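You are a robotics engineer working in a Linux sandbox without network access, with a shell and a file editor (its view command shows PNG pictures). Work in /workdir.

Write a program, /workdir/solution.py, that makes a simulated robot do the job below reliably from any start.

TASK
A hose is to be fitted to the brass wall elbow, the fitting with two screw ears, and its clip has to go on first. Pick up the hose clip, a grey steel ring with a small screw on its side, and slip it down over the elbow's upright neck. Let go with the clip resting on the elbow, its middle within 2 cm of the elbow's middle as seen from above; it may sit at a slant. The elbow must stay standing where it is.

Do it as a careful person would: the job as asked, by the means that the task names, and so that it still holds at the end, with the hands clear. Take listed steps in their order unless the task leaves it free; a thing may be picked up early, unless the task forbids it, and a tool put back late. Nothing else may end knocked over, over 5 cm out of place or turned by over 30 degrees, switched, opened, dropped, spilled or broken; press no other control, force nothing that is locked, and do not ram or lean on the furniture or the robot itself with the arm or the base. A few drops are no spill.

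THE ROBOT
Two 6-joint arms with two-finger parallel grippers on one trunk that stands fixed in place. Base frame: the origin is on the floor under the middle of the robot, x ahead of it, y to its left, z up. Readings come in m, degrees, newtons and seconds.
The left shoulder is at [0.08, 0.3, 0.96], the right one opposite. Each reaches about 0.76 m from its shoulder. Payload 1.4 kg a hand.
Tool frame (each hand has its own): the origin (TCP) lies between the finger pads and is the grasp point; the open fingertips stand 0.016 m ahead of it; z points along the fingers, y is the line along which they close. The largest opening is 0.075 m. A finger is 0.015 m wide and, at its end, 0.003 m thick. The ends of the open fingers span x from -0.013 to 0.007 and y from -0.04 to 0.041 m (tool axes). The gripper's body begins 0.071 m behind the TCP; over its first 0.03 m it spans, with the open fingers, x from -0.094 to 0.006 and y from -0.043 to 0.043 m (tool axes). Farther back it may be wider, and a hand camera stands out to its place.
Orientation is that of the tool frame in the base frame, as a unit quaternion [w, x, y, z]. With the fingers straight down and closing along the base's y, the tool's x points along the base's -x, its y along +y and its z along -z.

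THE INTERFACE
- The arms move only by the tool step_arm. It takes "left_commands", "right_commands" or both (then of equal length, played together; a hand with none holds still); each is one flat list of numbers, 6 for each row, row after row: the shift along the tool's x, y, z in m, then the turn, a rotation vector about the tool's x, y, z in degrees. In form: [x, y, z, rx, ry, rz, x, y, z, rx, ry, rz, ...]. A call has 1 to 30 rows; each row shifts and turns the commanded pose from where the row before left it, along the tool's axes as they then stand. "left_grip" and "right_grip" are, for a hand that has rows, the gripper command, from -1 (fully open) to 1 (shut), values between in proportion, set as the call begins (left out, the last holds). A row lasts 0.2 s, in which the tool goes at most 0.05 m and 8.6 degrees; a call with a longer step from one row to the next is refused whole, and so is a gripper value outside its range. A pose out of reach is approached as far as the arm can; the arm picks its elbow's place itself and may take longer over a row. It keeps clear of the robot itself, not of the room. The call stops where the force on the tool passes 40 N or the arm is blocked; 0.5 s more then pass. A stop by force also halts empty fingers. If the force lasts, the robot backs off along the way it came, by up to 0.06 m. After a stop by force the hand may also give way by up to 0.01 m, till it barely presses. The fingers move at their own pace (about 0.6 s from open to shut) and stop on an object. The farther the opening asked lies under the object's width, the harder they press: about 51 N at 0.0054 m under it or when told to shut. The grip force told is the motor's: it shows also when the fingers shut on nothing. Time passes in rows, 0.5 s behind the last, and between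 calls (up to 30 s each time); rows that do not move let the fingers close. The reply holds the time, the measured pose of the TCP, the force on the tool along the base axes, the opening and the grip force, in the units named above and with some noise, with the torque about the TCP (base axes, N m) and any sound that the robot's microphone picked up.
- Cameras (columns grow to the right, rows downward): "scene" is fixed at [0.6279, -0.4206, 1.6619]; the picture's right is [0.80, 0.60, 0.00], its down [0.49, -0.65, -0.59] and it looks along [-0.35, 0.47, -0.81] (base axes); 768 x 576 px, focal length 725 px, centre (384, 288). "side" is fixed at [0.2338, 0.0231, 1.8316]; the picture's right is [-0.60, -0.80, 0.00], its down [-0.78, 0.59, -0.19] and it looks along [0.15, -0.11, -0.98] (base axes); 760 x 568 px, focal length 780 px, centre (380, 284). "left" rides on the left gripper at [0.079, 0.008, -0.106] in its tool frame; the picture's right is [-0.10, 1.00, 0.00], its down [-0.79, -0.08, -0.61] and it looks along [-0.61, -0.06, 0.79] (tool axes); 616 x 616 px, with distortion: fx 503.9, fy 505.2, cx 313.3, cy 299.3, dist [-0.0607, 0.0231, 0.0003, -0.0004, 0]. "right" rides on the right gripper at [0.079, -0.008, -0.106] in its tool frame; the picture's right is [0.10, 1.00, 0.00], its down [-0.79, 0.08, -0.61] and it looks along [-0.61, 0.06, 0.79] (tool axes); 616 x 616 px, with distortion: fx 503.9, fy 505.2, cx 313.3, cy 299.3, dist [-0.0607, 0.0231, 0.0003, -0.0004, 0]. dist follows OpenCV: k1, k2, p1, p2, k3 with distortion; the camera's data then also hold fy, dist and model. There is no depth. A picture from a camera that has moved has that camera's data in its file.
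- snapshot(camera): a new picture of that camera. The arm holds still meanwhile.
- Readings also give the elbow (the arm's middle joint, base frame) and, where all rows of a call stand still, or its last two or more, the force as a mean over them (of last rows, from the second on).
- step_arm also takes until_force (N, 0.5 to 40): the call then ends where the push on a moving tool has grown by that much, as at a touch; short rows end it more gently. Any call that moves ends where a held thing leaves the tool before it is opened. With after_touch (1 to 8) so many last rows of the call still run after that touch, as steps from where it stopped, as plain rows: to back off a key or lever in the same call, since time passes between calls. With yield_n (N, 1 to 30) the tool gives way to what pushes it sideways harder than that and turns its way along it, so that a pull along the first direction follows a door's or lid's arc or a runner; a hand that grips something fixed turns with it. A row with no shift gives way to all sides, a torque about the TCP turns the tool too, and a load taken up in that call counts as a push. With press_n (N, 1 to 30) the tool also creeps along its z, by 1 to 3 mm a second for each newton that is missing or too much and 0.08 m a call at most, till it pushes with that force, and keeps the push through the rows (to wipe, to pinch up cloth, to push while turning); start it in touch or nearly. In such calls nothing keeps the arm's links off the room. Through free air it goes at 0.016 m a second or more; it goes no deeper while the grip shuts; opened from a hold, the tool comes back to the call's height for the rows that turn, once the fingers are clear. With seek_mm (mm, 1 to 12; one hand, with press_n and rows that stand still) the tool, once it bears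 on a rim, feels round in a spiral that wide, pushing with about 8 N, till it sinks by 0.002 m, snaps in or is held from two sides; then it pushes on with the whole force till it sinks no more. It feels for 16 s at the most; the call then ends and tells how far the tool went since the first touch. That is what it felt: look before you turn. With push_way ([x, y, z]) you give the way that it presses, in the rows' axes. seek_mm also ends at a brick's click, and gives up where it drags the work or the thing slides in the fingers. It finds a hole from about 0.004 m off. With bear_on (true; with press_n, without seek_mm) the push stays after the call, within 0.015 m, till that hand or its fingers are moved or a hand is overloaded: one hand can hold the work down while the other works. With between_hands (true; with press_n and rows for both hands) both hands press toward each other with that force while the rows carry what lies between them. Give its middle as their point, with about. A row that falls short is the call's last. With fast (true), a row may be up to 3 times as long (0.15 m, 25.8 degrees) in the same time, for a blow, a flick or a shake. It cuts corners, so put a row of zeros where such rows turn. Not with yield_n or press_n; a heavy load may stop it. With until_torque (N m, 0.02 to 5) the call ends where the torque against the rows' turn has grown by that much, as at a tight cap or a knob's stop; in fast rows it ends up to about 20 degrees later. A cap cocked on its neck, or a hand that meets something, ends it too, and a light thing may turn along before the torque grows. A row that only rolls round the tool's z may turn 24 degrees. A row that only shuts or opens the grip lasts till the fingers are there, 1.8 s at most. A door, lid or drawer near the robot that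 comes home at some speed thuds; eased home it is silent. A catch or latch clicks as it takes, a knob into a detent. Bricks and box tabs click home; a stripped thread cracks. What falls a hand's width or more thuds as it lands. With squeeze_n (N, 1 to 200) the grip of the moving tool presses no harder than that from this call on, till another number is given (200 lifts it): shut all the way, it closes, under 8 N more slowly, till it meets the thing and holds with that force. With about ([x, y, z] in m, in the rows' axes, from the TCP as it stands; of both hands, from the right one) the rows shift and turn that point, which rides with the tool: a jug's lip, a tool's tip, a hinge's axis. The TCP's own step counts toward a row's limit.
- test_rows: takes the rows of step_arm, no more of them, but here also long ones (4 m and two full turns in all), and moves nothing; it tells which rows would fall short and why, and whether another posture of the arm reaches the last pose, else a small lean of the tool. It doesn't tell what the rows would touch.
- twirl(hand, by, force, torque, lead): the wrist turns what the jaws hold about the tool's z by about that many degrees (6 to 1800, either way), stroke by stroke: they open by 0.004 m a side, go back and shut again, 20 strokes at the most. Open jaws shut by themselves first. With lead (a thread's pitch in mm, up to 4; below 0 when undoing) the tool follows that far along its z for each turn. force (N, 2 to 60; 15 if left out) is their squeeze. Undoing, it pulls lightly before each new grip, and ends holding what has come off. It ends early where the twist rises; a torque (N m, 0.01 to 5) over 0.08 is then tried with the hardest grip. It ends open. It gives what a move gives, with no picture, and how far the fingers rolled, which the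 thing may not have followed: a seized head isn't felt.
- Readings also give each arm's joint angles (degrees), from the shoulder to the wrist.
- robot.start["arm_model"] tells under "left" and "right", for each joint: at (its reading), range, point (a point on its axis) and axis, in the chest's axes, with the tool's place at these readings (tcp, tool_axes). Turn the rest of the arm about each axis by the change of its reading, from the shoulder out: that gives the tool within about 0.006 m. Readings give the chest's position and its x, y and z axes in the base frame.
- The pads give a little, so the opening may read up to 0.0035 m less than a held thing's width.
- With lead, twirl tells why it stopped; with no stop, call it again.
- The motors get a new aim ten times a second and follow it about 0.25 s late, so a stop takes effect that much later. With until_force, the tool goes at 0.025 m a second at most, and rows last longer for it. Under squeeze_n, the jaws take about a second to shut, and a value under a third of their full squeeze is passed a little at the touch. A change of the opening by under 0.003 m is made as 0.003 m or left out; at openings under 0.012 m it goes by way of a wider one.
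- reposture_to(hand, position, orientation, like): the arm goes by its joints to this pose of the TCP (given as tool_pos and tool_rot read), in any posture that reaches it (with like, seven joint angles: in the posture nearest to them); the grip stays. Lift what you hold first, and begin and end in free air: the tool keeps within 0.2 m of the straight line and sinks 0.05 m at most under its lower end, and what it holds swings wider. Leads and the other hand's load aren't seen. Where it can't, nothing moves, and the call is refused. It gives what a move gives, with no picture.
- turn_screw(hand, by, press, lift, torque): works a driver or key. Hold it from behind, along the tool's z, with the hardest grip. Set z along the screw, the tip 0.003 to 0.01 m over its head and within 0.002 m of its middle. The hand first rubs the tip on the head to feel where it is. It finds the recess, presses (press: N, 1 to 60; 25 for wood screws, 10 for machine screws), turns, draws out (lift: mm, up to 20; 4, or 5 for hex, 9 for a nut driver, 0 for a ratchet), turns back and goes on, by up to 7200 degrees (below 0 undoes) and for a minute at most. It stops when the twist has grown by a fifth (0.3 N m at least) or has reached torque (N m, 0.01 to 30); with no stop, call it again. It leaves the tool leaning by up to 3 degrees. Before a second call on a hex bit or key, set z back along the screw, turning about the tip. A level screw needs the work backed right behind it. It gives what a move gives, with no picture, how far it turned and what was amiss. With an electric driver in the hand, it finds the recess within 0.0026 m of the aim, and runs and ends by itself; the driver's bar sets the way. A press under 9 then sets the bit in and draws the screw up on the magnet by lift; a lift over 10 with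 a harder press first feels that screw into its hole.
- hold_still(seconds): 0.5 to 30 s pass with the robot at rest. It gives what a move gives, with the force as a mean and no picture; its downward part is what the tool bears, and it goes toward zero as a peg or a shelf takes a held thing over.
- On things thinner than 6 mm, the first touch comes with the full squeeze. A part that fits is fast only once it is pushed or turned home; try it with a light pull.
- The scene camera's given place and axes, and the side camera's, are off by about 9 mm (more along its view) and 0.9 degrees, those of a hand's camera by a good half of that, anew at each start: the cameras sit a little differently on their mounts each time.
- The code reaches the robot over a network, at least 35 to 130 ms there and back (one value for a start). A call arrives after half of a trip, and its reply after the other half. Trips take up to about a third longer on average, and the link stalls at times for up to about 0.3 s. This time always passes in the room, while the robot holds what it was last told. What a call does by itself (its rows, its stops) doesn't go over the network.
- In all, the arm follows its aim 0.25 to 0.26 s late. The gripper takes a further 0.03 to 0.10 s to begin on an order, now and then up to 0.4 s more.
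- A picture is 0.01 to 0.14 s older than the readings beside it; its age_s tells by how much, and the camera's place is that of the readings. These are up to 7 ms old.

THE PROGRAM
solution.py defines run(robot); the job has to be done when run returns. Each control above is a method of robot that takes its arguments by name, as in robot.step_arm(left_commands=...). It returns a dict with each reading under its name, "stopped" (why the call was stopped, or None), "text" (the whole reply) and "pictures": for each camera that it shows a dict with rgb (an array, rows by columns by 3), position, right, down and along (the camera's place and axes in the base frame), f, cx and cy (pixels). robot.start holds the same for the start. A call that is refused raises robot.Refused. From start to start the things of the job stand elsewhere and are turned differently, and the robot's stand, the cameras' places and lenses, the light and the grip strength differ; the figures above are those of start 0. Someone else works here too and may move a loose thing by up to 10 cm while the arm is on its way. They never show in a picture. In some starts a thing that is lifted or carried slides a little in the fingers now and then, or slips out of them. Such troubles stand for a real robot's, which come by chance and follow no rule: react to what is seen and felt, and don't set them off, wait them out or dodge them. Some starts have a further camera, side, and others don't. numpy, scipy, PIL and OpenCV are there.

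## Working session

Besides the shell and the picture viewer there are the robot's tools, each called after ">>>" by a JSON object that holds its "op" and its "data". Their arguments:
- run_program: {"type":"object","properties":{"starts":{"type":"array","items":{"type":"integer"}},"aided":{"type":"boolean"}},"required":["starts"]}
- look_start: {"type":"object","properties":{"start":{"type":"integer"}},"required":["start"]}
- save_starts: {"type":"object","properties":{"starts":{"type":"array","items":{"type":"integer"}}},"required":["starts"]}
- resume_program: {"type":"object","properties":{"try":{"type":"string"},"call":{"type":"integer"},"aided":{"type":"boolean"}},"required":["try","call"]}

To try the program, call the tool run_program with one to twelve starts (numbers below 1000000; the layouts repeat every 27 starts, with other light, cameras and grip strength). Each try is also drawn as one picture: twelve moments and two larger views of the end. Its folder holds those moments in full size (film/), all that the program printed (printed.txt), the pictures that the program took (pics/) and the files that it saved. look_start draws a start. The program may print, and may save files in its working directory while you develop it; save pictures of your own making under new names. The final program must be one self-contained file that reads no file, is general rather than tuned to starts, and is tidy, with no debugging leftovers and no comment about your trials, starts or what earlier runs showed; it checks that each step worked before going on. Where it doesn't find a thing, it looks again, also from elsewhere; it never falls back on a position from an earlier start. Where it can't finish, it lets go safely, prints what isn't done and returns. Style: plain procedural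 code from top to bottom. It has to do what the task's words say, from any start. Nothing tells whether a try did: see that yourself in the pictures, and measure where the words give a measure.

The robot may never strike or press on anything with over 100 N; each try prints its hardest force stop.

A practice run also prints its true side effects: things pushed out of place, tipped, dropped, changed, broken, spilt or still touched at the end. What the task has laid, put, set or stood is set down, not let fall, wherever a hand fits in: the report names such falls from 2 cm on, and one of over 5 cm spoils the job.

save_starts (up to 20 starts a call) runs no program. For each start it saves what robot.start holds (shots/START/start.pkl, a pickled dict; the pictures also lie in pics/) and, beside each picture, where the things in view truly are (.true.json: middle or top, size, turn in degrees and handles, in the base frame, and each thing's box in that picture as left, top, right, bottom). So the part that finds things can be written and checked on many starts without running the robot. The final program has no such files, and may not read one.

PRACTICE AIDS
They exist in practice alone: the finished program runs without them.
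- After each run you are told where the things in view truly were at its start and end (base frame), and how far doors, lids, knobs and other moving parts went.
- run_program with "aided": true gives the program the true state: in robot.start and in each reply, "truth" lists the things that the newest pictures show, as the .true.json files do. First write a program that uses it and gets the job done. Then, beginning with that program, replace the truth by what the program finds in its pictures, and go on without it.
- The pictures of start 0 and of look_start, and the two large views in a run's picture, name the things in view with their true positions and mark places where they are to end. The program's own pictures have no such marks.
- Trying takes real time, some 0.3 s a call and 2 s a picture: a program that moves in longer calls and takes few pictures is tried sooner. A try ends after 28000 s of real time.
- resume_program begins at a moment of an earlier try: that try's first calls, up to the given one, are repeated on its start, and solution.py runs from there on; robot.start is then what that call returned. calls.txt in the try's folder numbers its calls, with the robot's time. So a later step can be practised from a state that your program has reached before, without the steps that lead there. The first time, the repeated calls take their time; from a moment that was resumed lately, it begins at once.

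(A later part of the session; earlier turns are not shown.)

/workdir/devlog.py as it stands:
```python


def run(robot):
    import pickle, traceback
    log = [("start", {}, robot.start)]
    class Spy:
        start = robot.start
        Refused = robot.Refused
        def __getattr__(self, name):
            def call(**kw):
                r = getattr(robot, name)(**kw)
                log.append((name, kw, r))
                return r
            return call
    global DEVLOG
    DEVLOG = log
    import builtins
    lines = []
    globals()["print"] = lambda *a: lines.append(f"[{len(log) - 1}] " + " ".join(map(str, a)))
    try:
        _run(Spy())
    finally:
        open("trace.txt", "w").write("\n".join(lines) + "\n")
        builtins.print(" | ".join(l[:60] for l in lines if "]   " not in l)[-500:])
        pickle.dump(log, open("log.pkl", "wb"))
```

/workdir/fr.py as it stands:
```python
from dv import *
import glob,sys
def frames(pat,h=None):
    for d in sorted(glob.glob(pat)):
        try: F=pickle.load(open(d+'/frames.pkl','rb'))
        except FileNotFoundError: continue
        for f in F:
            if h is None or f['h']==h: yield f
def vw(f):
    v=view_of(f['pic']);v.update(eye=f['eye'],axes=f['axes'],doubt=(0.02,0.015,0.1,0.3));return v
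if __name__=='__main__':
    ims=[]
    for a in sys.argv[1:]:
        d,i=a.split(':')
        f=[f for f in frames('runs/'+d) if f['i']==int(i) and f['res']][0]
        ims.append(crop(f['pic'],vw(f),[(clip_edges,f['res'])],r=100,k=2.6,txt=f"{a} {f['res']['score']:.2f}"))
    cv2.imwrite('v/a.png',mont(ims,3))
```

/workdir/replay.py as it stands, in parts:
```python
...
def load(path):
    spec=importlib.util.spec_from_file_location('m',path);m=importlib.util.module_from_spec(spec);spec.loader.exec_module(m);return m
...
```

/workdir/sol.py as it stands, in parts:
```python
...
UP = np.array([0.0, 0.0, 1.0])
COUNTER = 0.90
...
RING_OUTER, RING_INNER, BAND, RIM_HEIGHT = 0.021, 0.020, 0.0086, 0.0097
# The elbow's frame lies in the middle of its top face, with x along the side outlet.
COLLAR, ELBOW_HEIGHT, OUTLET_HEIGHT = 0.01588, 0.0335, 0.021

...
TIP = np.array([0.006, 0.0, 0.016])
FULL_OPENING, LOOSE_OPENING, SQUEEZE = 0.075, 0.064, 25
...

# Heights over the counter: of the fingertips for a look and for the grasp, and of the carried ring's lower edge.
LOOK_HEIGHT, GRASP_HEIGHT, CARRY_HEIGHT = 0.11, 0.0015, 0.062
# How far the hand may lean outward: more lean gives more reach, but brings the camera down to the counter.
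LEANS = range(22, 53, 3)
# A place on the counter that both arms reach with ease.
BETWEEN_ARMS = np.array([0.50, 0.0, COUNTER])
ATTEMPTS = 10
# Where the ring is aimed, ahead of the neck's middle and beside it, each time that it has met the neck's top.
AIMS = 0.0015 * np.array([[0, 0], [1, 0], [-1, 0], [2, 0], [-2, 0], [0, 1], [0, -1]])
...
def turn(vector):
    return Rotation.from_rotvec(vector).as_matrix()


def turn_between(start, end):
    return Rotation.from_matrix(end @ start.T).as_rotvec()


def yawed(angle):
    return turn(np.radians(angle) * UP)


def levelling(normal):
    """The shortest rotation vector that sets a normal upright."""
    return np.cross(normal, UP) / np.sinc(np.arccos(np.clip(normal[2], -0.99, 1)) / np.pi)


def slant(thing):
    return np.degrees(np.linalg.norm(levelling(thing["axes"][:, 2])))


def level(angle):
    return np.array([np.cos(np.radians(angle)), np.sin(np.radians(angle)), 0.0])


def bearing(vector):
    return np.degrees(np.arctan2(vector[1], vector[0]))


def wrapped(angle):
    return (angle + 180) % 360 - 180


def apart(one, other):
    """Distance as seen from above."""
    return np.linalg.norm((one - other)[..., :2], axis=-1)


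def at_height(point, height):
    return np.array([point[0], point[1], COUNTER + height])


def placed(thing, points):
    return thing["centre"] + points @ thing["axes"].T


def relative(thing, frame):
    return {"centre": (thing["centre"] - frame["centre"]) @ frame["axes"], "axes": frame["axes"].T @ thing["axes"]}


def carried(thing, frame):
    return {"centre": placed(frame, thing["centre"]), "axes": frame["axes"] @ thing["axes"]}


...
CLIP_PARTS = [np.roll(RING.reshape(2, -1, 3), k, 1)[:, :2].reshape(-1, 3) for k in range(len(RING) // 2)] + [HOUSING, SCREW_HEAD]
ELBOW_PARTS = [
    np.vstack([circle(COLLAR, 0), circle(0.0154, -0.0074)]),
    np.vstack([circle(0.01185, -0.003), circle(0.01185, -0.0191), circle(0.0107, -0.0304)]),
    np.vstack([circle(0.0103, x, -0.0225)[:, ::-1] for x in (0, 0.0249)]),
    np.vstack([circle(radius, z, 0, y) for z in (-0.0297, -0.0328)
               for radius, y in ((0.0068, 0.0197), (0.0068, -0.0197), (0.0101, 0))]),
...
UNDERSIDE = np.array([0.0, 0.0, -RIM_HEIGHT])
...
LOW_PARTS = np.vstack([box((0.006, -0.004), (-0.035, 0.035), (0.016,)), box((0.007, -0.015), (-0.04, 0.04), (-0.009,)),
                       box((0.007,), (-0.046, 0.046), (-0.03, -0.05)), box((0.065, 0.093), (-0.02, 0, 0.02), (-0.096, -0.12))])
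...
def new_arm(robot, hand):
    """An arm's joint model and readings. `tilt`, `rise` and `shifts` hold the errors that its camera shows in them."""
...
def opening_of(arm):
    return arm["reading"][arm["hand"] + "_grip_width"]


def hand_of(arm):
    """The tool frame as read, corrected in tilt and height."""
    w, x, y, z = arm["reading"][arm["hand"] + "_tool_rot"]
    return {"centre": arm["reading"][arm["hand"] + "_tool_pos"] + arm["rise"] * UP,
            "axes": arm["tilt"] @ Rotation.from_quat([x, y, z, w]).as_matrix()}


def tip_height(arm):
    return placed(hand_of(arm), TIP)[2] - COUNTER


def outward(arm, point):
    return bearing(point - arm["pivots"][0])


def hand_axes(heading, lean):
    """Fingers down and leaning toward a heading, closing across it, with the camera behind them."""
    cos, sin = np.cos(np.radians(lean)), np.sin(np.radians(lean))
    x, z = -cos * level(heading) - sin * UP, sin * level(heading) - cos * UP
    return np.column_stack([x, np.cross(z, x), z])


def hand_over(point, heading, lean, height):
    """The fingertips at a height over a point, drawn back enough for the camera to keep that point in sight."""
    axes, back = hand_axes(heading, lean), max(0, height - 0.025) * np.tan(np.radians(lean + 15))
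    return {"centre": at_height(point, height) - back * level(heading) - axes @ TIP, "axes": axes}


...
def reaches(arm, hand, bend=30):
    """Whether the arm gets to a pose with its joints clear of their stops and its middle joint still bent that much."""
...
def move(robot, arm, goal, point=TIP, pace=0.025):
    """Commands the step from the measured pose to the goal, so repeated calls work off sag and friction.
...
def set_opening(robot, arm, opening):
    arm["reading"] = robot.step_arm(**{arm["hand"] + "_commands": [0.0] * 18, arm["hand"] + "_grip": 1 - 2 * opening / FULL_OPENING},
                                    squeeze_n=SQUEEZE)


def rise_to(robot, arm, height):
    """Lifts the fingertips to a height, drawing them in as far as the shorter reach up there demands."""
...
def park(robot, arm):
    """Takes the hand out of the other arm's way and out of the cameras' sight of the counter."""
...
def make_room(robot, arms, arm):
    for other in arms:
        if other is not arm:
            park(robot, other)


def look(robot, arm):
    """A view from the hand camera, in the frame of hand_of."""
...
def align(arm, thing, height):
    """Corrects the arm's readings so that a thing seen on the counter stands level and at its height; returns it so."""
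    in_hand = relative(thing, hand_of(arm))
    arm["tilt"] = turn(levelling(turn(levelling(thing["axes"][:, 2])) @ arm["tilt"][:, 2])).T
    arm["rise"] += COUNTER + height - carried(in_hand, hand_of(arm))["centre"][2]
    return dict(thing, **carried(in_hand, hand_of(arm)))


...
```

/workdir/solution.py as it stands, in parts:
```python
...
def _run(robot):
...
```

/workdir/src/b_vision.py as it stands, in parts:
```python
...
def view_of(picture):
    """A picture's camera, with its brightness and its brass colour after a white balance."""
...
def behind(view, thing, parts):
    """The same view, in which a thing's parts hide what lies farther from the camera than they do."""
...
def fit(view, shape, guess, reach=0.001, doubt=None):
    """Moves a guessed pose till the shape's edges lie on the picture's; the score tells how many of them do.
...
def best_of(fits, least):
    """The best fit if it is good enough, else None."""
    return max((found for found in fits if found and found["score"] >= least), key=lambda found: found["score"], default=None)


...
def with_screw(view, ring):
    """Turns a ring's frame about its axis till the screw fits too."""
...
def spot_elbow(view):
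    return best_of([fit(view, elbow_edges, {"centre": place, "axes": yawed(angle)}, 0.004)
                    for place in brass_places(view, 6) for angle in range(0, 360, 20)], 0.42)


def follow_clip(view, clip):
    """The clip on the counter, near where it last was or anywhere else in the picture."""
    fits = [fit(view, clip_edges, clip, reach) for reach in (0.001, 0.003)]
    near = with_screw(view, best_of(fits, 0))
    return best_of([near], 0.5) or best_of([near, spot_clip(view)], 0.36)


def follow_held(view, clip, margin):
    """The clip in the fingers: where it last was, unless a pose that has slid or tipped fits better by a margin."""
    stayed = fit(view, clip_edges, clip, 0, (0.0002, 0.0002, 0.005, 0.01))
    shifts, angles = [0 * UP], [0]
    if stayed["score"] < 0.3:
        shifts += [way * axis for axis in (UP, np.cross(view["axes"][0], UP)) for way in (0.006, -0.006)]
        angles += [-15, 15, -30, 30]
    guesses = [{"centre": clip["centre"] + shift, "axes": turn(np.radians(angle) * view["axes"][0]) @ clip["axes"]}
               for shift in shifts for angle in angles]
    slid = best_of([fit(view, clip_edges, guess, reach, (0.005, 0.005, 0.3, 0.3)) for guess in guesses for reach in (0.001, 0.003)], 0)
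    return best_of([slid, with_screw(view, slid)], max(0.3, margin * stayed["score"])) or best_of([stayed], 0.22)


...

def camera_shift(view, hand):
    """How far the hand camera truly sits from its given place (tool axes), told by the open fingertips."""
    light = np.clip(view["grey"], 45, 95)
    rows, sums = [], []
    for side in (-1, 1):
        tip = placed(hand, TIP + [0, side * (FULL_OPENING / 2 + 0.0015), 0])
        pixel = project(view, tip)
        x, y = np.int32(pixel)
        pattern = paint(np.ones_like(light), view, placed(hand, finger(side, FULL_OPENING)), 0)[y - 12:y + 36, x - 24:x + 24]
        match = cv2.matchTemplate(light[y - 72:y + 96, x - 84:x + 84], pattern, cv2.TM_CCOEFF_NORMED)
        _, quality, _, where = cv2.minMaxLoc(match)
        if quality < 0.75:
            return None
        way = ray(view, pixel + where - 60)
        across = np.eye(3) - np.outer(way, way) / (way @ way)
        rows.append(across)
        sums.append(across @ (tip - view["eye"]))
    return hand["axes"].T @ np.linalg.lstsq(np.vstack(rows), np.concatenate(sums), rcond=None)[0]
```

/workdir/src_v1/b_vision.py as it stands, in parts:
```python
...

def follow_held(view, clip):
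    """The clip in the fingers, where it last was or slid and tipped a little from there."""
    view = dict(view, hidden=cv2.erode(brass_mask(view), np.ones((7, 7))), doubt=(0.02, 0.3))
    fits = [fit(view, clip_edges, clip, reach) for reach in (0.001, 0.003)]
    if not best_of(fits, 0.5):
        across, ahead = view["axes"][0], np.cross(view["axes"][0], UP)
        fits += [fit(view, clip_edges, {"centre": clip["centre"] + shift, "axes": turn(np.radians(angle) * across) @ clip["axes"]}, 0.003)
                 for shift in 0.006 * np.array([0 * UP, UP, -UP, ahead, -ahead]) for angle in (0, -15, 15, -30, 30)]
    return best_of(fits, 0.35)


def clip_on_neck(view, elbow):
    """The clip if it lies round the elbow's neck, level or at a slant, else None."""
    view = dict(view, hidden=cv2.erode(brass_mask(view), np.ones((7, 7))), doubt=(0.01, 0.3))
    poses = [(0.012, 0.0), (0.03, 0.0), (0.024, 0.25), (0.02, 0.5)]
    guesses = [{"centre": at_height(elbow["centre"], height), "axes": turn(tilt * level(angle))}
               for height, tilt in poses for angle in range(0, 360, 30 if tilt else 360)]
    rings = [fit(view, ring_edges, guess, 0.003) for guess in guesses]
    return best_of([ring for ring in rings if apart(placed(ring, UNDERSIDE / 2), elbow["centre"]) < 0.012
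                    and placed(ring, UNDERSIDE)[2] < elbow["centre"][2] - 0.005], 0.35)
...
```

```bash
cd /workdir && cp -r src src_v2 && python - <<'E'
s=open('src/b_vision.py').read()
a=s.index('def follow_held');b=s.index('def camera_shift')
s=s[:a]+'''def follow_held(view, clip):
    """The clip in the fingers: where it last was, unless a pose that has slid or tipped a little fits clearly better."""
    stayed = fit(view, clip_edges, clip, 0, (0.0002, 0.0002, 0.005, 0.01))
    slid = [fit(view, clip_edges, dict(clip, centre=clip["centre"] - drop * UP), reach, (0.003, 0.003, 0.15, 0.05))
            for drop, reach in ((0, 0.001), (0, 0.003), (0.003, 0.002))]
    return best_of(slid, max(0.35, 1.2 * stayed["score"])) or best_of([stayed], 0.24)


def clip_on_neck(view, elbow):
    """The clip if it lies round the elbow's neck, with its higher side on the outlet; else None."""
    view = dict(behind(view, elbow, ELBOW_PARTS[:3]), doubt=(0.002, 0.0015, 0.06, 0.3))
    guesses = [{"centre": np.array([0, aside, -0.003 - 0.018 * np.sin(tilt)]), "axes": yawed(angle) @ turn([0, -tilt, 0])}
               for tilt in np.radians([5, 16, 27]) for angle in (-20, 0, 20) for aside in (-0.002, 0, 0.002)]
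    rings = sorted((fit(view, ring_edges, carried(guess, elbow), 0.0015) for guess in guesses), key=lambda ring: -ring["score"])
    clips = [with_screw(view, ring) for ring in rings[:4]]
    return best_of([clip for clip in clips if apart(clip["centre"], elbow["centre"]) < 0.008], 0.29)


'''+s[b:]
open('src/b_vision.py','w').write(s)

s=open('src/a_head.py').read()
s=s.replace('''# A place on the counter that both arms reach with ease.
BETWEEN_ARMS = np.array([0.50, 0.0, COUNTER])
ATTEMPTS = 10
''','''# The most that the arm's readings may be tilted, and the most that the clip may slide and tip in the fingers.
MOST_TILT, MOST_SLIDE, MOST_TIP = 12, 0.0045, 12
ATTEMPTS = 12
''')
s=s.replace('LEANS = range(22, 53, 3)','LEANS = range(22, 50, 3)')
s=s.replace('''def yawed(angle):''','''def angle_between(start, end):
    return np.degrees(np.linalg.norm(turn_between(start, end)))


def yawed(angle):''')
open('src/a_head.py','w').write(s)
E
cat > src/d_job.py <<'E'
# ---------------------------------------------------------------- searching

def look_at(robot, arms, point, height=LOOK_HEIGHT):
    """Brings the nearest hand's camera over a point of the counter. Returns the arm and its view, or None twice."""
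    for arm in sorted(arms, key=lambda arm: apart(arm["pivots"][0], point) + 0.08 * arm["parked"]):
        for lean in LEANS:
            goal = hand_over(point, outward(arm, point), lean, height)
            if reaches(arm, goal):
                make_room(robot, arms, arm)
                rise_to(robot, arm, CARRY_HEIGHT)
                move(robot, arm, goal)
                return arm, look(robot, arm)
    return None, None


def fixed_views(robot):
    for camera in ("side", "scene"):
        if camera in robot.start["pictures"]:
            yield view_of(robot.snapshot(camera=camera)["pictures"][camera])


def views_of_counter(robot, arms):
    """Views from ever more places: the fixed cameras, the same with the arms out of the way, then the hands."""
    yield from fixed_views(robot)
    for arm in arms:
        park(robot, arm)
    yield from fixed_views(robot)
    for x, y in SURVEY:
        arm, view = look_at(robot, arms, np.array([x, y, COUNTER]), SURVEY_HEIGHT)
        if arm:
            yield view


def search(robot, arms, spot, height):
    """Finds a thing that lies level on the counter and confirms it from close by. None if it shows nowhere."""
    for view in views_of_counter(robot, arms):
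        hint = spot(view)
        arm, view = look_at(robot, arms, hint["centre"]) if hint else (None, None)
        thing = arm and spot(view)
        if thing and slant(thing) < MOST_TILT:
            return align(arm, thing, height)
    return None


# ---------------------------------------------------------------- picking the clip up

def grasp_pose(clip, grasp, height):
    """The hand on its way to a grasp across the ring; `turn` is its heading, counted from the screw's."""
    heading = bearing(clip["axes"][:, 0]) + grasp["turn"]
    middle = placed(clip, np.array([0.0035 * (abs(grasp["turn"]) == 90), 0, 0]))
    return hand_over(middle - 0.0015 * level(heading), heading, grasp["lean"], height)


def clearance(hand, elbow):
    points = placed(hand, LOW_PARTS)
    return np.maximum(apart(points, elbow["centre"]) - ELBOW_SPAN, points[:, 2] - elbow["centre"][2]).min()


def plan_grasp(arms, clip, elbow):
    """The most upright grasp within reach that misses the elbow, best by an arm that can also fit the clip.

    The screw lies ahead of the fingers, behind them or flat against one, since at other angles it would twist the ring out.
    """
    options = []
    for arm, lean in product(arms, LEANS):
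        fitting = hand_over(elbow["centre"], outward(arm, elbow["centre"]), lean, 0)
        fits_too = reaches(arm, dict(fitting, centre=fitting["centre"] + 0.048 * UP))
        cost = lean + max(0, lean - 37) + 4 * arm["parked"] + 50 * (not fits_too)
        for angle in (*range(-28, 43, 5), *range(162, 213, 5), -90, 90):
            grasp = {"arm": arm, "lean": lean, "turn": angle}
            aside = abs(wrapped(bearing(clip["axes"][:, 0]) + angle - outward(arm, clip["centre"])))
            room = aside < 75 and min(clearance(grasp_pose(clip, grasp, height), elbow) for height in (0, 0.025, 0.04))
            if room > 0.002:
                options.append((cost + 0.25 * aside + 4 * (abs(angle) == 90) + 1500 * max(0, 0.02 - room), grasp))
    grasps = [grasp for _, grasp in sorted(options, key=lambda option: option[0])]
    return next((grasp for grasp in grasps if reaches(grasp["arm"], grasp_pose(clip, grasp, 0.025))), None)


def come_down_on_clip(robot, clip, grasp):
    """Lowers the open fingers round the clip, looking after each step.

    Returns whether they got there, and the clip as last seen (None if it is gone).
    """
    arm, height = grasp["arm"], 0.08
    for _ in range(20):
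        if not move(robot, arm, grasp_pose(clip, grasp, height), pace=0.025 if height > 0.05 else 0.006):
            break
        seen = follow_clip(look(robot, arm), clip)
        if not seen or slant(seen) > MOST_TILT:
            return False, None
        moved = apart(seen["centre"], clip["centre"]) > 0.025 or angle_between(seen["axes"], clip["axes"]) > 20
        clip = align(arm, seen, RIM_HEIGHT)
        if moved or not reaches(arm, grasp_pose(clip, grasp, 0.01), bend=22):
            break
        height = tip_height(arm)
        off = apart(placed(hand_of(arm), TIP), placed(grasp_pose(clip, grasp, height), TIP))
        print(f"  fingertips {1000 * height:.1f} mm over the counter, {1000 * off:.1f} mm off the way, score {seen['score']:.2f}")  # dev
        if height < GRASP_HEIGHT + 0.0017 and off < 0.003:
            return True, clip
        if height < 0.05 and opening_of(arm) > LOOSE_OPENING + 0.004:
            set_opening(robot, arm, LOOSE_OPENING)
        floor = GRASP_HEIGHT if off < 0.004 else min(0.018, height)
        height = max(floor, min(floor + 0.55 * (height - floor), height - 0.003))
    return False, clip


def holds(arm):
    """Whether the fingers stand as far apart as the ring is wide, with or without its screw."""
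    return 0.034 < opening_of(arm) < 0.054


def held_clip(arm):
    return carried(arm["held"], hand_of(arm))


def held_well(arm, view):
    """Brings the clip's pose in the hand up to date. False if it doesn't show near where it was grasped."""
    clip = follow_held(view, held_clip(arm))
    print(f"  held {clip and round(clip['score'], 2)}", clip and np.round(1000 * (relative(clip, hand_of(arm))["centre"] - arm["grasped"]["centre"]), 1), clip and round(angle_between(relative(clip, hand_of(arm))["axes"], arm["grasped"]["axes"])))  # dev
    if not clip:
        return False
    arm["held"] = relative(clip, hand_of(arm))
    return (np.linalg.norm(arm["held"]["centre"] - arm["grasped"]["centre"]) < MOST_SLIDE
            and angle_between(arm["held"]["axes"], arm["grasped"]["axes"]) < MOST_TIP)


def close_and_lift(robot, arm, clip):
    """Shuts the fingers on the clip and lifts it. Returns whether it came along."""
    set_opening(robot, arm, 0)
    arm["reading"] = robot.hold_still(seconds=0.8)
    if holds(arm):
        arm["held"] = arm["grasped"] = relative(follow_clip(look(robot, arm), clip) or clip, hand_of(arm))
        rise_to(robot, arm, CARRY_HEIGHT)
    return holds(arm)


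def let_go(robot, arm):
    if opening_of(arm) < LOOSE_OPENING - 0.004:
        set_opening(robot, arm, LOOSE_OPENING)
    rise_to(robot, arm, CARRY_HEIGHT)
    if opening_of(arm) < FULL_OPENING - 0.004:
        set_opening(robot, arm, FULL_OPENING)


# ---------------------------------------------------------------- fitting the clip

def carry_pose(arm, point, height):
    """The hand with the ring's lower edge at a height over a point: level, or tipped slightly if the reach needs that."""
    held, heading = arm["held"], outward(arm, point)
    axes = hand_axes(heading, np.degrees(np.arctan2(-held["axes"][0, 2], -held["axes"][2, 2])))
    axes = turn(levelling(axes @ held["axes"][:, 2])) @ axes
    place = at_height(point, height) - 0.5 * max(0, height - 0.048) * level(heading)
    for tipped in (0, 3, 6, 9):
        tipped_axes = turn(np.radians(tipped) * level(heading - 90)) @ axes
        hand = {"centre": place - tipped_axes @ placed(held, UNDERSIDE), "axes": tipped_axes}
        if reaches(arm, hand, bend=24):
            return hand
    return None


def put_down(robot, arm, origin, elbow):
    """Lowers the clip to the counter on the way that it came from `origin`, as near the elbow as is safe and in reach."""
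    arm["held"] = arm["grasped"]
    back, length = level(bearing(origin - elbow["centre"])), apart(origin, elbow["centre"])
    rise_to(robot, arm, CARRY_HEIGHT)
    for way in (*np.arange(0.12, length, 0.02), length):
        poses = [carry_pose(arm, elbow["centre"] + way * back, height) for height in (CARRY_HEIGHT, 0.03, 0.015, 0.007, 0.003)]
        if all(poses) and (way == length or clearance(poses[-1], elbow) > 0.02):
            for pose in (*poses, poses[-1]):
                if holds(arm):
                    move(robot, arm, pose, placed(arm["held"], UNDERSIDE), pace=0.012)
            return


def hover_over_neck(robot, arm, elbow):
    """Carries the ring to above the neck and levels it there. Returns whether it got there with the elbow in sight."""
    height = CARRY_HEIGHT
    for _ in range(6):
        goal = carry_pose(arm, elbow["centre"], height)
        if not goal or not move(robot, arm, goal, placed(arm["held"], UNDERSIDE), pace=0.02) or not holds(arm):
            break
        view = look(robot, arm)
        if not held_well(arm, view):
            break
        seen = spot_elbow(behind(view, held_clip(arm), CLIP_PARTS))
        if not seen or slant(seen) > MOST_TILT:
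            height += 0.012
            continue
        elbow.update(align(arm, seen, ELBOW_HEIGHT))
        goal, hand = carry_pose(arm, elbow["centre"], 0.052), hand_of(arm)
        if goal and apart(goal["centre"], hand["centre"]) < 0.015 and angle_between(goal["axes"], hand["axes"]) < 2.3:
            return True
        height = 0.056
    return False


def follow_elbow(arm, view, elbow):
    """Brings the elbow's pose up to date from a view past the held clip. False if it doesn't show."""
    view = behind(view, held_clip(arm), CLIP_PARTS)
    seen = best_of([fit(view, elbow_edges, elbow, reach, (0.003, 0.003, 0.02, 0.05)) for reach in (0.001, 0.003)], 0.33)
    if seen:
        elbow.update(align(arm, seen, ELBOW_HEIGHT))
    return bool(seen)


def gap_over(arm, elbow):
    """How high the ring's lower edge is over the top of the neck."""
    return (placed(held_clip(arm), UNDERSIDE) - elbow["centre"])[2]


def lower_over_neck(robot, arm, elbow):
    """Steers the ring over the neck and down to the outlet, looking after each step. Returns whether it got there.

    `pushed` is how far the hand was told to sink while the ring did not, which tells that the ring bears on something.
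    """
    ahead, depth = level(outward(arm, elbow["centre"])), ELBOW_HEIGHT - OUTLET_HEIGHT
    misses, pushed, in_place = 0, 0.0, True
    for _ in range(60):
        aim = elbow["centre"] + AIMS[misses] @ [ahead, np.cross(UP, ahead)]
        error = (aim - placed(held_clip(arm), UNDERSIDE)) * [1, 1, 0]
        gap, off = gap_over(arm, elbow), np.linalg.norm(error)
        print(f"  gap {1000 * gap:.1f} off {1000 * error @ ahead:.1f} {1000 * error @ np.cross(UP, ahead):.1f} slant {slant(held_clip(arm)):.1f} pushed {1000 * pushed:.1f} score {elbow['score']:.2f}")  # dev
        if gap < -0.003:
            if off > 0.007 or pushed > 0.02:
                break
            if gap < 0.001 - depth or (gap < -0.008 and (pushed > 0.004 or not in_place)):
                return True
            sink = min(0.005, gap + depth + 0.001)
        elif not in_place:
            break
        elif pushed > 0.008 and gap < 0.002:
            misses, sink = misses + 1, -pushed - 0.012
            error, pushed = 0 * error, 0.0
            if misses == len(AIMS):
                break
        elif gap > 0.006:
            sink = max(0.003, 0.5 * (gap - 0.003))
        elif off < 0.001 or (gap < -0.001 and off < 0.002):
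            sink = 0.004
        else:
            sink = 0.5 * (gap - 0.004)
        hand = hand_of(arm)
        if not move(robot, arm, dict(hand, centre=hand["centre"] + error - sink * UP), pace=0.004) or not holds(arm):
            break
        view = look(robot, arm)
        in_place = held_well(arm, behind(view, elbow, ELBOW_PARTS[:2]))
        if not follow_elbow(arm, view, elbow):
            break
        sunk = gap - gap_over(arm, elbow)
        pushed = max(0, pushed + sink - sunk) if gap - sunk < 0.0015 and sunk < 0.002 else 0.0
    return False


def slip_over_neck(robot, arm, elbow):
    """Takes the lifted clip down round the neck, drawing back and coming again if it catches."""
    for _ in range(3):
        if not (holds(arm) and held_well(arm, look(robot, arm)) and hover_over_neck(robot, arm, elbow)):
            break
        if lower_over_neck(robot, arm, elbow):
            return True
        rise_to(robot, arm, 0.05)
    return False


def is_fitted(robot, arms, elbow):
    """Looks from two heights whether the clip lies round the neck of the standing elbow."""
    for height in (0.07, LOOK_HEIGHT):
        arm, view = look_at(robot, arms, elbow["centre"], height)
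        seen = arm and (best_of([fit(view, elbow_edges, elbow, 0.004)], 0.42) or spot_elbow(view))
        clip = seen and slant(seen) < MOST_TILT and clip_on_neck(view, seen)
        if clip:
            print(f"The clip rests round the neck, {1000 * apart(clip['centre'], seen['centre']):.0f} mm off its middle.")
            print(f"  score {clip['score']:.2f}")  # dev
            return True
    return False


# ---------------------------------------------------------------- the job

def do_job(robot, arms):
    """Fits the clip, starting over after each setback. Returns None when it is done, else what is left undone."""
    elbow = clip = None
    for _ in range(ATTEMPTS):
        elbow = elbow or search(robot, arms, spot_elbow, ELBOW_HEIGHT)
        if not elbow:
            return "the elbow was not found, so the clip is not on it"
        clip = clip or search(robot, arms, spot_clip, RIM_HEIGHT)
        if not clip:
            return None if is_fitted(robot, arms, elbow) else "the clip was not found, and it is not seen on the elbow"
        grasp = plan_grasp(arms, clip, elbow)
        if not grasp:
            print("No hand can get round the clip where it lies.")
            clip = None
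            continue

        arm = grasp["arm"]
        print(f"Reaching for the clip with the {arm['hand']} hand.")
        print("  at", np.round(clip["centre"][:2], 3), grasp["lean"], grasp["turn"])  # dev
        make_room(robot, arms, arm)
        rise_to(robot, arm, CARRY_HEIGHT)
        arrived, clip = come_down_on_clip(robot, clip, grasp)
        if not arrived:
            print("The clip is not where it was, or the way to it is blocked.")
            let_go(robot, arm)
            continue

        lowered = close_and_lift(robot, arm, clip) and slip_over_neck(robot, arm, elbow)
        if not holds(arm):
            print("The clip is not in the fingers.")
        elif not lowered:
            print("The clip cannot be fitted as it is held; setting it down.")
            put_down(robot, arm, clip["centre"], elbow)
            elbow = None
        let_go(robot, arm)
        if elbow and is_fitted(robot, arms, elbow):
            return None
        clip = None
    return "the clip could not be put on the elbow"


def run(robot):
    arms = [new_arm(robot, hand) for hand in ("left", "right")]
    for arm in arms:
        park(robot, arm)
    undone = do_job(robot, arms)
    for arm in arms:
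        park(robot, arm)
    print(f"Not done: {undone}." if undone else "Done.")
E
python - <<'E'
s=open('/workdir/src/a_head.py').read()
s=s.replace('''COLLAR, ELBOW_HEIGHT, OUTLET_HEIGHT = 0.01588, 0.0335, 0.021''','''COLLAR, ELBOW_SPAN, ELBOW_HEIGHT, OUTLET_HEIGHT = 0.01588, 0.027, 0.0335, 0.021''')
s=s.replace('''# Heights over the counter: of the fingertips for a look and for the grasp, and of the carried ring's lower edge.
LOOK_HEIGHT, GRASP_HEIGHT, CARRY_HEIGHT = 0.11, 0.0015, 0.062
''','''# Heights over the counter: of the fingertips for looking and for the grasp, and of the carried ring's lower edge.
SURVEY_HEIGHT, LOOK_HEIGHT, GRASP_HEIGHT, CARRY_HEIGHT = 0.18, 0.11, 0.0015, 0.062
# Places that the hand cameras look at to cover the counter within reach.
SURVEY = [(0.6, -0.08), (0.58, -0.3), (0.45, -0.3), (0.45, -0.08), (0.45, 0.12), (0.45, 0.32), (0.58, 0.32), (0.6, 0.12)]
''')
open('/workdir/src/a_head.py','w').write(s)
E
cat > build.sh <<'E'
#!/bin/bash
# sol.py = clean program; solution.py = dev (with spy, "# dev" lines kept) unless "final"; extra arg = hook file
cd /workdir; cat src/*.py | grep -v '# dev$' > sol.py
if [ "$1" = final ]; then cp sol.py solution.py; else cat src/*.py | sed 's/^def run(robot)/def _run(robot)/' > solution.py; cat $1 devlog.py >> solution.py; fi
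E
./build.sh; cat > t40.py <<'E'
from fr import *
import sol
from multiprocessing import Pool
N=pickle.load(open('neck.pkl','rb'))
def job(k):
    f=N[k];old=sol.best_of;sol.best_of=lambda x,l:old(x,0);c=clip_on_neck(vw(f),f['elbow']);sol.best_of=old
    return f"{f['d'][5:]}:{f['i']}",f['on'],round(float(c['score']),2) if c else 0
if __name__=='__main__':
    R=Pool(2).map(job,range(len(N)))
    print('pos',sorted((s,n) for n,on,s in R if on)[:8]);print('neg',sorted(((s,n) for n,on,s in R if not on),reverse=True)[:8])
E
OMP_NUM_THREADS=1 python t40.py
```

```text
pos [(0.32, '013_start24:64'), (0.35, '015_start15:64'), (0.36, '015_start1:69'), (0.39, '012_start11:65'), (0.39, '013_start21:56'), (0.41, '012_start6:90'), (0.41, '012_start8:83'), (0.41, '013_start21:82')]
neg [(0.26, '013_start22:7'), (0.22, '013_start23:46'), (0.22, '012_start7:10'), (0.21, '013_start26:9'), (0.21, '013_start24:8'), (0.2, '015_start0:7'), (0.2, '012_start8:7'), (0.2, '012_start8:39')]
```

```bash
cd /workdir && cat build.sh && wc -l src/*.py && cat src/a_head.py src/c_arm.py
```

```text
#!/bin/bash
# sol.py = clean program; solution.py = dev (with spy, "# dev" lines kept) unless "final"; extra arg = hook file
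cd /workdir; cat src/*.py | grep -v '# dev$' > sol.py
if [ "$1" = final ]; then cp sol.py solution.py; else cat src/*.py | sed 's/^def run(robot)/def _run(robot)/' > solution.py; cat $1 devlog.py >> solution.py; fi
  140 src/a_head.py
  275 src/b_vision.py
  146 src/c_arm.py
  328 src/d_job.py
  889 total
"""Slips the hose clip over the upright neck of the brass wall elbow.

Both parts are found by fitting their outlines to the pictures. The hand camera guides the grasp and the
fitting step by step, since the arm's own readings are less exact than the play between ring and neck.
Lengths are in metres and angles in degrees, unless a rotation vector is meant.
"""
from itertools import product

import cv2
import numpy as np
from scipy.spatial.transform import Rotation

UP = np.array([0.0, 0.0, 1.0])
COUNTER = 0.90
WORK_AREA = np.array([[0.30, -0.52], [0.80, 0.52]])

# The clip's frame lies in the middle of its upper rim, with x toward the screw.
RING_OUTER, RING_INNER, BAND, RIM_HEIGHT = 0.021, 0.020, 0.0086, 0.0097
# The elbow's frame lies in the middle of its top face, with x along the side outlet.
COLLAR, ELBOW_SPAN, ELBOW_HEIGHT, OUTLET_HEIGHT = 0.01588, 0.027, 0.0335, 0.021

# The lowest corner of the fingers, in the tool frame.
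TIP = np.array([0.006, 0.0, 0.016])
FULL_OPENING, LOOSE_OPENING, SQUEEZE = 0.075, 0.064, 25
JOINTS = [0, 1, 3, 4, 5, 6]

# Heights over the counter: of the fingertips for looking and for the grasp, and of the carried ring's lower edge.
SURVEY_HEIGHT, LOOK_HEIGHT, GRASP_HEIGHT, CARRY_HEIGHT = 0.18, 0.11, 0.0015, 0.062
# Places that the hand cameras look at to cover the counter within reach.
SURVEY = [(0.6, -0.08), (0.58, -0.3), (0.45, -0.3), (0.45, -0.08), (0.45, 0.12), (0.45, 0.32), (0.58, 0.32), (0.6, 0.12)]
# How far the hand may lean outward: more lean gives more reach, but brings the camera down to the counter.
LEANS = range(22, 50, 3)
# The most that the arm's readings may be tilted, and the most that the clip may slide and tip in the fingers.
MOST_TILT, MOST_SLIDE, MOST_TIP = 12, 0.0045, 12
ATTEMPTS = 12
# Where the ring is aimed, ahead of the neck's middle and beside it, each time that it has met the neck's top.
AIMS = 0.0015 * np.array([[0, 0], [1, 0], [-1, 0], [2, 0], [-2, 0], [0, 1], [0, -1]])

# What a picture shows on the inner side of an edge.
EITHER, LIGHTER, DARKER, BRASS = 0, 1, -1, 2


# ---------------------------------------------------------------- geometry

def turn(vector):
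    return Rotation.from_rotvec(vector).as_matrix()


def turn_between(start, end):
    return Rotation.from_matrix(end @ start.T).as_rotvec()


def angle_between(start, end):
    return np.degrees(np.linalg.norm(turn_between(start, end)))


def yawed(angle):
    return turn(np.radians(angle) * UP)


def levelling(normal):
    """The shortest rotation vector that sets a normal upright."""
    return np.cross(normal, UP) / np.sinc(np.arccos(np.clip(normal[2], -0.99, 1)) / np.pi)


def slant(thing):
    return np.degrees(np.linalg.norm(levelling(thing["axes"][:, 2])))


def level(angle):
    return np.array([np.cos(np.radians(angle)), np.sin(np.radians(angle)), 0.0])


def bearing(vector):
    return np.degrees(np.arctan2(vector[1], vector[0]))


def wrapped(angle):
    return (angle + 180) % 360 - 180


def apart(one, other):
    """Distance as seen from above."""
    return np.linalg.norm((one - other)[..., :2], axis=-1)


def at_height(point, height):
    return np.array([point[0], point[1], COUNTER + height])


def placed(thing, points):
    return thing["centre"] + points @ thing["axes"].T


def relative(thing, frame):
    return {"centre": (thing["centre"] - frame["centre"]) @ frame["axes"], "axes": frame["axes"].T @ thing["axes"]}


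def carried(thing, frame):
    return {"centre": placed(frame, thing["centre"]), "axes": frame["axes"] @ thing["axes"]}


def circle(radius, z, x=0.0, y=0.0):
    angle = np.radians(np.arange(0, 360, 7.5))
    return np.column_stack([x + radius * np.cos(angle), y + radius * np.sin(angle), np.full(len(angle), z)])


def box(xs, ys, zs):
    return np.array([[x, y, z] for x in xs for y in ys for z in zs])


# ---------------------------------------------------------------- shapes, as convex parts

RING = np.vstack([circle(RING_OUTER, 0), circle(RING_OUTER, -BAND)])
HOUSING = np.vstack([box((0.021, 0.028), (-0.0068, 0.0068), (-0.0002, -0.0092)),
                     box((0.0222, 0.0268), (-0.008, 0.008), (-0.0002, -0.0092)),
                     box((0.0222, 0.0268), (-0.0068, 0.0068), (0.001, -0.0104))])
HOUSING_TOP = box((0.0219, 0.0271), (-0.0074, 0.0074), (0.0008,))
SCREW_HEAD = np.vstack([circle(0.004, y, 0.0248, -0.0043)[::8, [0, 2, 1]] for y in (0.008, 0.0146)])
CLIP_PARTS = [np.roll(RING.reshape(2, -1, 3), k, 1)[:, :2].reshape(-1, 3) for k in range(len(RING) // 2)] + [HOUSING, SCREW_HEAD]
ELBOW_PARTS = [
    np.vstack([circle(COLLAR, 0), circle(0.0154, -0.0074)]),
    np.vstack([circle(0.01185, -0.003), circle(0.01185, -0.0191), circle(0.0107, -0.0304)]),
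    np.vstack([circle(0.0103, x, -0.0225)[:, ::-1] for x in (0, 0.0249)]),
    np.vstack([circle(radius, z, 0, y) for z in (-0.0297, -0.0328)
               for radius, y in ((0.0068, 0.0197), (0.0068, -0.0197), (0.0101, 0))]),
]
BORE = circle(0.01, -0.0003)
EAR_HOLES = [circle(0.0033, -0.0297, 0, y) for y in (0.0197, -0.0197)]
FINGER = np.vstack([box((0.006, -0.004), (0.0003, 0.0026), (0.016,)), box((0.007, -0.015), (0, 0.0072), (-0.009,))])
UNDERSIDE = np.array([0.0, 0.0, -RIM_HEIGHT])
# The parts of the half-open hand that come lowest, in the tool frame: fingers and camera.
LOW_PARTS = np.vstack([box((0.006, -0.004), (-0.035, 0.035), (0.016,)), box((0.007, -0.015), (-0.04, 0.04), (-0.009,)),
                       box((0.007,), (-0.046, 0.046), (-0.03, -0.05)), box((0.065, 0.093), (-0.02, 0, 0.02), (-0.096, -0.12))])


def finger(side, opening):
    return (FINGER + [0, opening / 2, 0]) * [1, side, 1]


# ---------------------------------------------------------------- the arms

def new_arm(robot, hand):
    """An arm's joint model and readings. `tilt`, `rise` and `shifts` hold the errors that its camera shows in them."""
    model = robot.start["arm_model"][hand]
    chest, axes = np.array(robot.start["chest position"]), np.array(robot.start["chest axes"]).T
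    arm = {"hand": hand, "reading": robot.start, "parked": False, "tilt": np.eye(3), "rise": 0.0, "shifts": [],
           "rest": np.array(model["at"])[JOINTS], "range": np.array(model["range"])[JOINTS],
           "pivots": chest + np.array(model["point"])[JOINTS] @ axes.T, "spindles": np.array(model["axis"])[JOINTS] @ axes.T,
           "tcp": chest + axes @ model["tcp"], "tool": Rotation.from_matrix(axes @ np.array(model["tool_axes"]).T).as_matrix()}
    view = view_of(robot.start["pictures"][hand])
    return dict(arm, camera=relative({"centre": view["eye"], "axes": view["axes"].T}, hand_of(arm)))


def opening_of(arm):
    return arm["reading"][arm["hand"] + "_grip_width"]


def hand_of(arm):
    """The tool frame as read, corrected in tilt and height."""
    w, x, y, z = arm["reading"][arm["hand"] + "_tool_rot"]
    return {"centre": arm["reading"][arm["hand"] + "_tool_pos"] + arm["rise"] * UP,
            "axes": arm["tilt"] @ Rotation.from_quat([x, y, z, w]).as_matrix()}


def tip_height(arm):
    return placed(hand_of(arm), TIP)[2] - COUNTER


def outward(arm, point):
    return bearing(point - arm["pivots"][0])


def hand_axes(heading, lean):
    """Fingers down and leaning toward a heading, closing across it, with the camera behind them."""
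    cos, sin = np.cos(np.radians(lean)), np.sin(np.radians(lean))
    x, z = -cos * level(heading) - sin * UP, sin * level(heading) - cos * UP
    return np.column_stack([x, np.cross(z, x), z])


def hand_over(point, heading, lean, height):
    """The fingertips at a height over a point, drawn back enough for the camera to keep that point in sight."""
    axes, back = hand_axes(heading, lean), max(0, height - 0.025) * np.tan(np.radians(lean + 15))
    return {"centre": at_height(point, height) - back * level(heading) - axes @ TIP, "axes": axes}


def forward(arm, joints):
    axes, shift, pivots, spindles = np.eye(3), np.zeros(3), [], []
    turns = turn(arm["spindles"] * np.radians(joints - arm["rest"])[:, None])
    for pivot, spindle, own in zip(arm["pivots"], arm["spindles"], turns):
        pivots.append(axes @ pivot + shift)
        spindles.append(axes @ spindle)
        shift, axes = shift + axes @ (pivot - own @ pivot), axes @ own
    tcp = axes @ arm["tcp"] + shift
    return tcp, axes @ arm["tool"], np.vstack([np.cross(spindles, tcp - pivots).T, np.transpose(spindles)])


def reaches(arm, hand, bend=30):
    """Whether the arm gets to a pose with its joints clear of their stops and its middle joint still bent that much."""
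    low, high = arm["range"].T + [[4], [-4]]
    low[2] = bend
    joints, weight = arm["rest"], np.repeat([1, 0.2], 3)
    for _ in range(20):
        tcp, axes, jacobian = forward(arm, joints)
        error = weight * np.r_[hand["centre"] - arm["rise"] * UP - tcp, turn_between(arm["tilt"] @ axes, hand["axes"])]
        if np.linalg.norm(error) < 2e-4:
            return True
        jacobian = weight[:, None] * jacobian
        step = np.degrees(np.linalg.solve(jacobian.T @ jacobian + 1e-5 * np.eye(6), jacobian.T @ error))
        joints = np.clip(joints + step * min(1, 20 / np.abs(step).max()), low, high)
    return False


def move(robot, arm, goal, point=TIP, pace=0.025):
    """Commands the step from the measured pose to the goal, so repeated calls work off sag and friction.

    A slight turn is left out; `point` (tool frame) then still goes where the goal has it. False if the call was stopped.
    """
    hand = hand_of(arm)
    spin = hand["axes"].T @ turn_between(hand["axes"], goal["axes"])
    if np.degrees(np.linalg.norm(spin)) < 1.5:
        spin = np.zeros(3)
    shift = placed(goal, point) - hand["axes"] @ turn(spin) @ point - hand["centre"]
    count = int(min(29, max(np.linalg.norm(shift) / pace, np.degrees(np.linalg.norm(spin)) / 5))) + 1
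    axes = arm["tilt"].T @ hand["axes"]
    rows = [np.r_[shift @ axes @ turn(spin * k / count), np.degrees(spin)] / count for k in range(count)]
    arm["reading"] = robot.step_arm(**{arm["hand"] + "_commands": np.ravel(rows).tolist()})
    arm["parked"] = False
    if arm["reading"]["stopped"]:
        arm["reading"] = robot.hold_still(seconds=1.5)
        return False
    return True


def set_opening(robot, arm, opening):
    arm["reading"] = robot.step_arm(**{arm["hand"] + "_commands": [0.0] * 18, arm["hand"] + "_grip": 1 - 2 * opening / FULL_OPENING},
                                    squeeze_n=SQUEEZE)


def rise_to(robot, arm, height):
    """Lifts the fingertips to a height, drawing them in as far as the shorter reach up there demands."""
    for _ in range(3):
        hand, missing = hand_of(arm), height - tip_height(arm)
        if missing > 0.005:
            back = -level(outward(arm, hand["centre"]))
            goals = [dict(hand, centre=hand["centre"] + missing * (UP + share * back)) for share in (0, 0.2, 0.4, 0.6)]
            move(robot, arm, next((goal for goal in goals if reaches(arm, goal, bend=36)), goals[-1]), pace=0.012)


def park(robot, arm):
    """Takes the hand out of the other arm's way and out of the cameras' sight of the counter."""
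    if not arm["parked"]:
        rise_to(robot, arm, 0.07)
        heading = 12 * np.sign(arm["pivots"][0][1])
        move(robot, arm, {"centre": at_height(arm["pivots"][0] + 0.22 * level(heading), 0.11), "axes": hand_axes(heading, 15)}, pace=0.035)
        arm["parked"] = True


def make_room(robot, arms, arm):
    for other in arms:
        if other is not arm:
            park(robot, other)


def look(robot, arm):
    """A view from the hand camera, in the frame of hand_of."""
    view = view_of(robot.snapshot(camera=arm["hand"])["pictures"][arm["hand"]])
    hand = hand_of(arm)
    camera = carried(arm["camera"], hand)
    view.update(eye=camera["centre"], axes=camera["axes"].T, doubt=(0.02, 0.015, 0.1, 0.3))
    shift = camera_shift(view, hand) if opening_of(arm) > FULL_OPENING - 0.001 else None
    if shift is not None:
        arm["shifts"].append(shift)
    if arm["shifts"]:
        view["eye"] = view["eye"] + hand["axes"] @ np.median(arm["shifts"], axis=0)
    return view


def align(arm, thing, height):
    """Corrects the arm's readings so that a thing seen on the counter stands level and at its height; returns it so."""
    in_hand = relative(thing, hand_of(arm))
    arm["tilt"] = turn(levelling(turn(levelling(thing["axes"][:, 2])) @ arm["tilt"][:, 2])).T
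    arm["rise"] += COUNTER + height - carried(in_hand, hand_of(arm))["centre"][2]
    return dict(thing, **carried(in_hand, hand_of(arm)))
```

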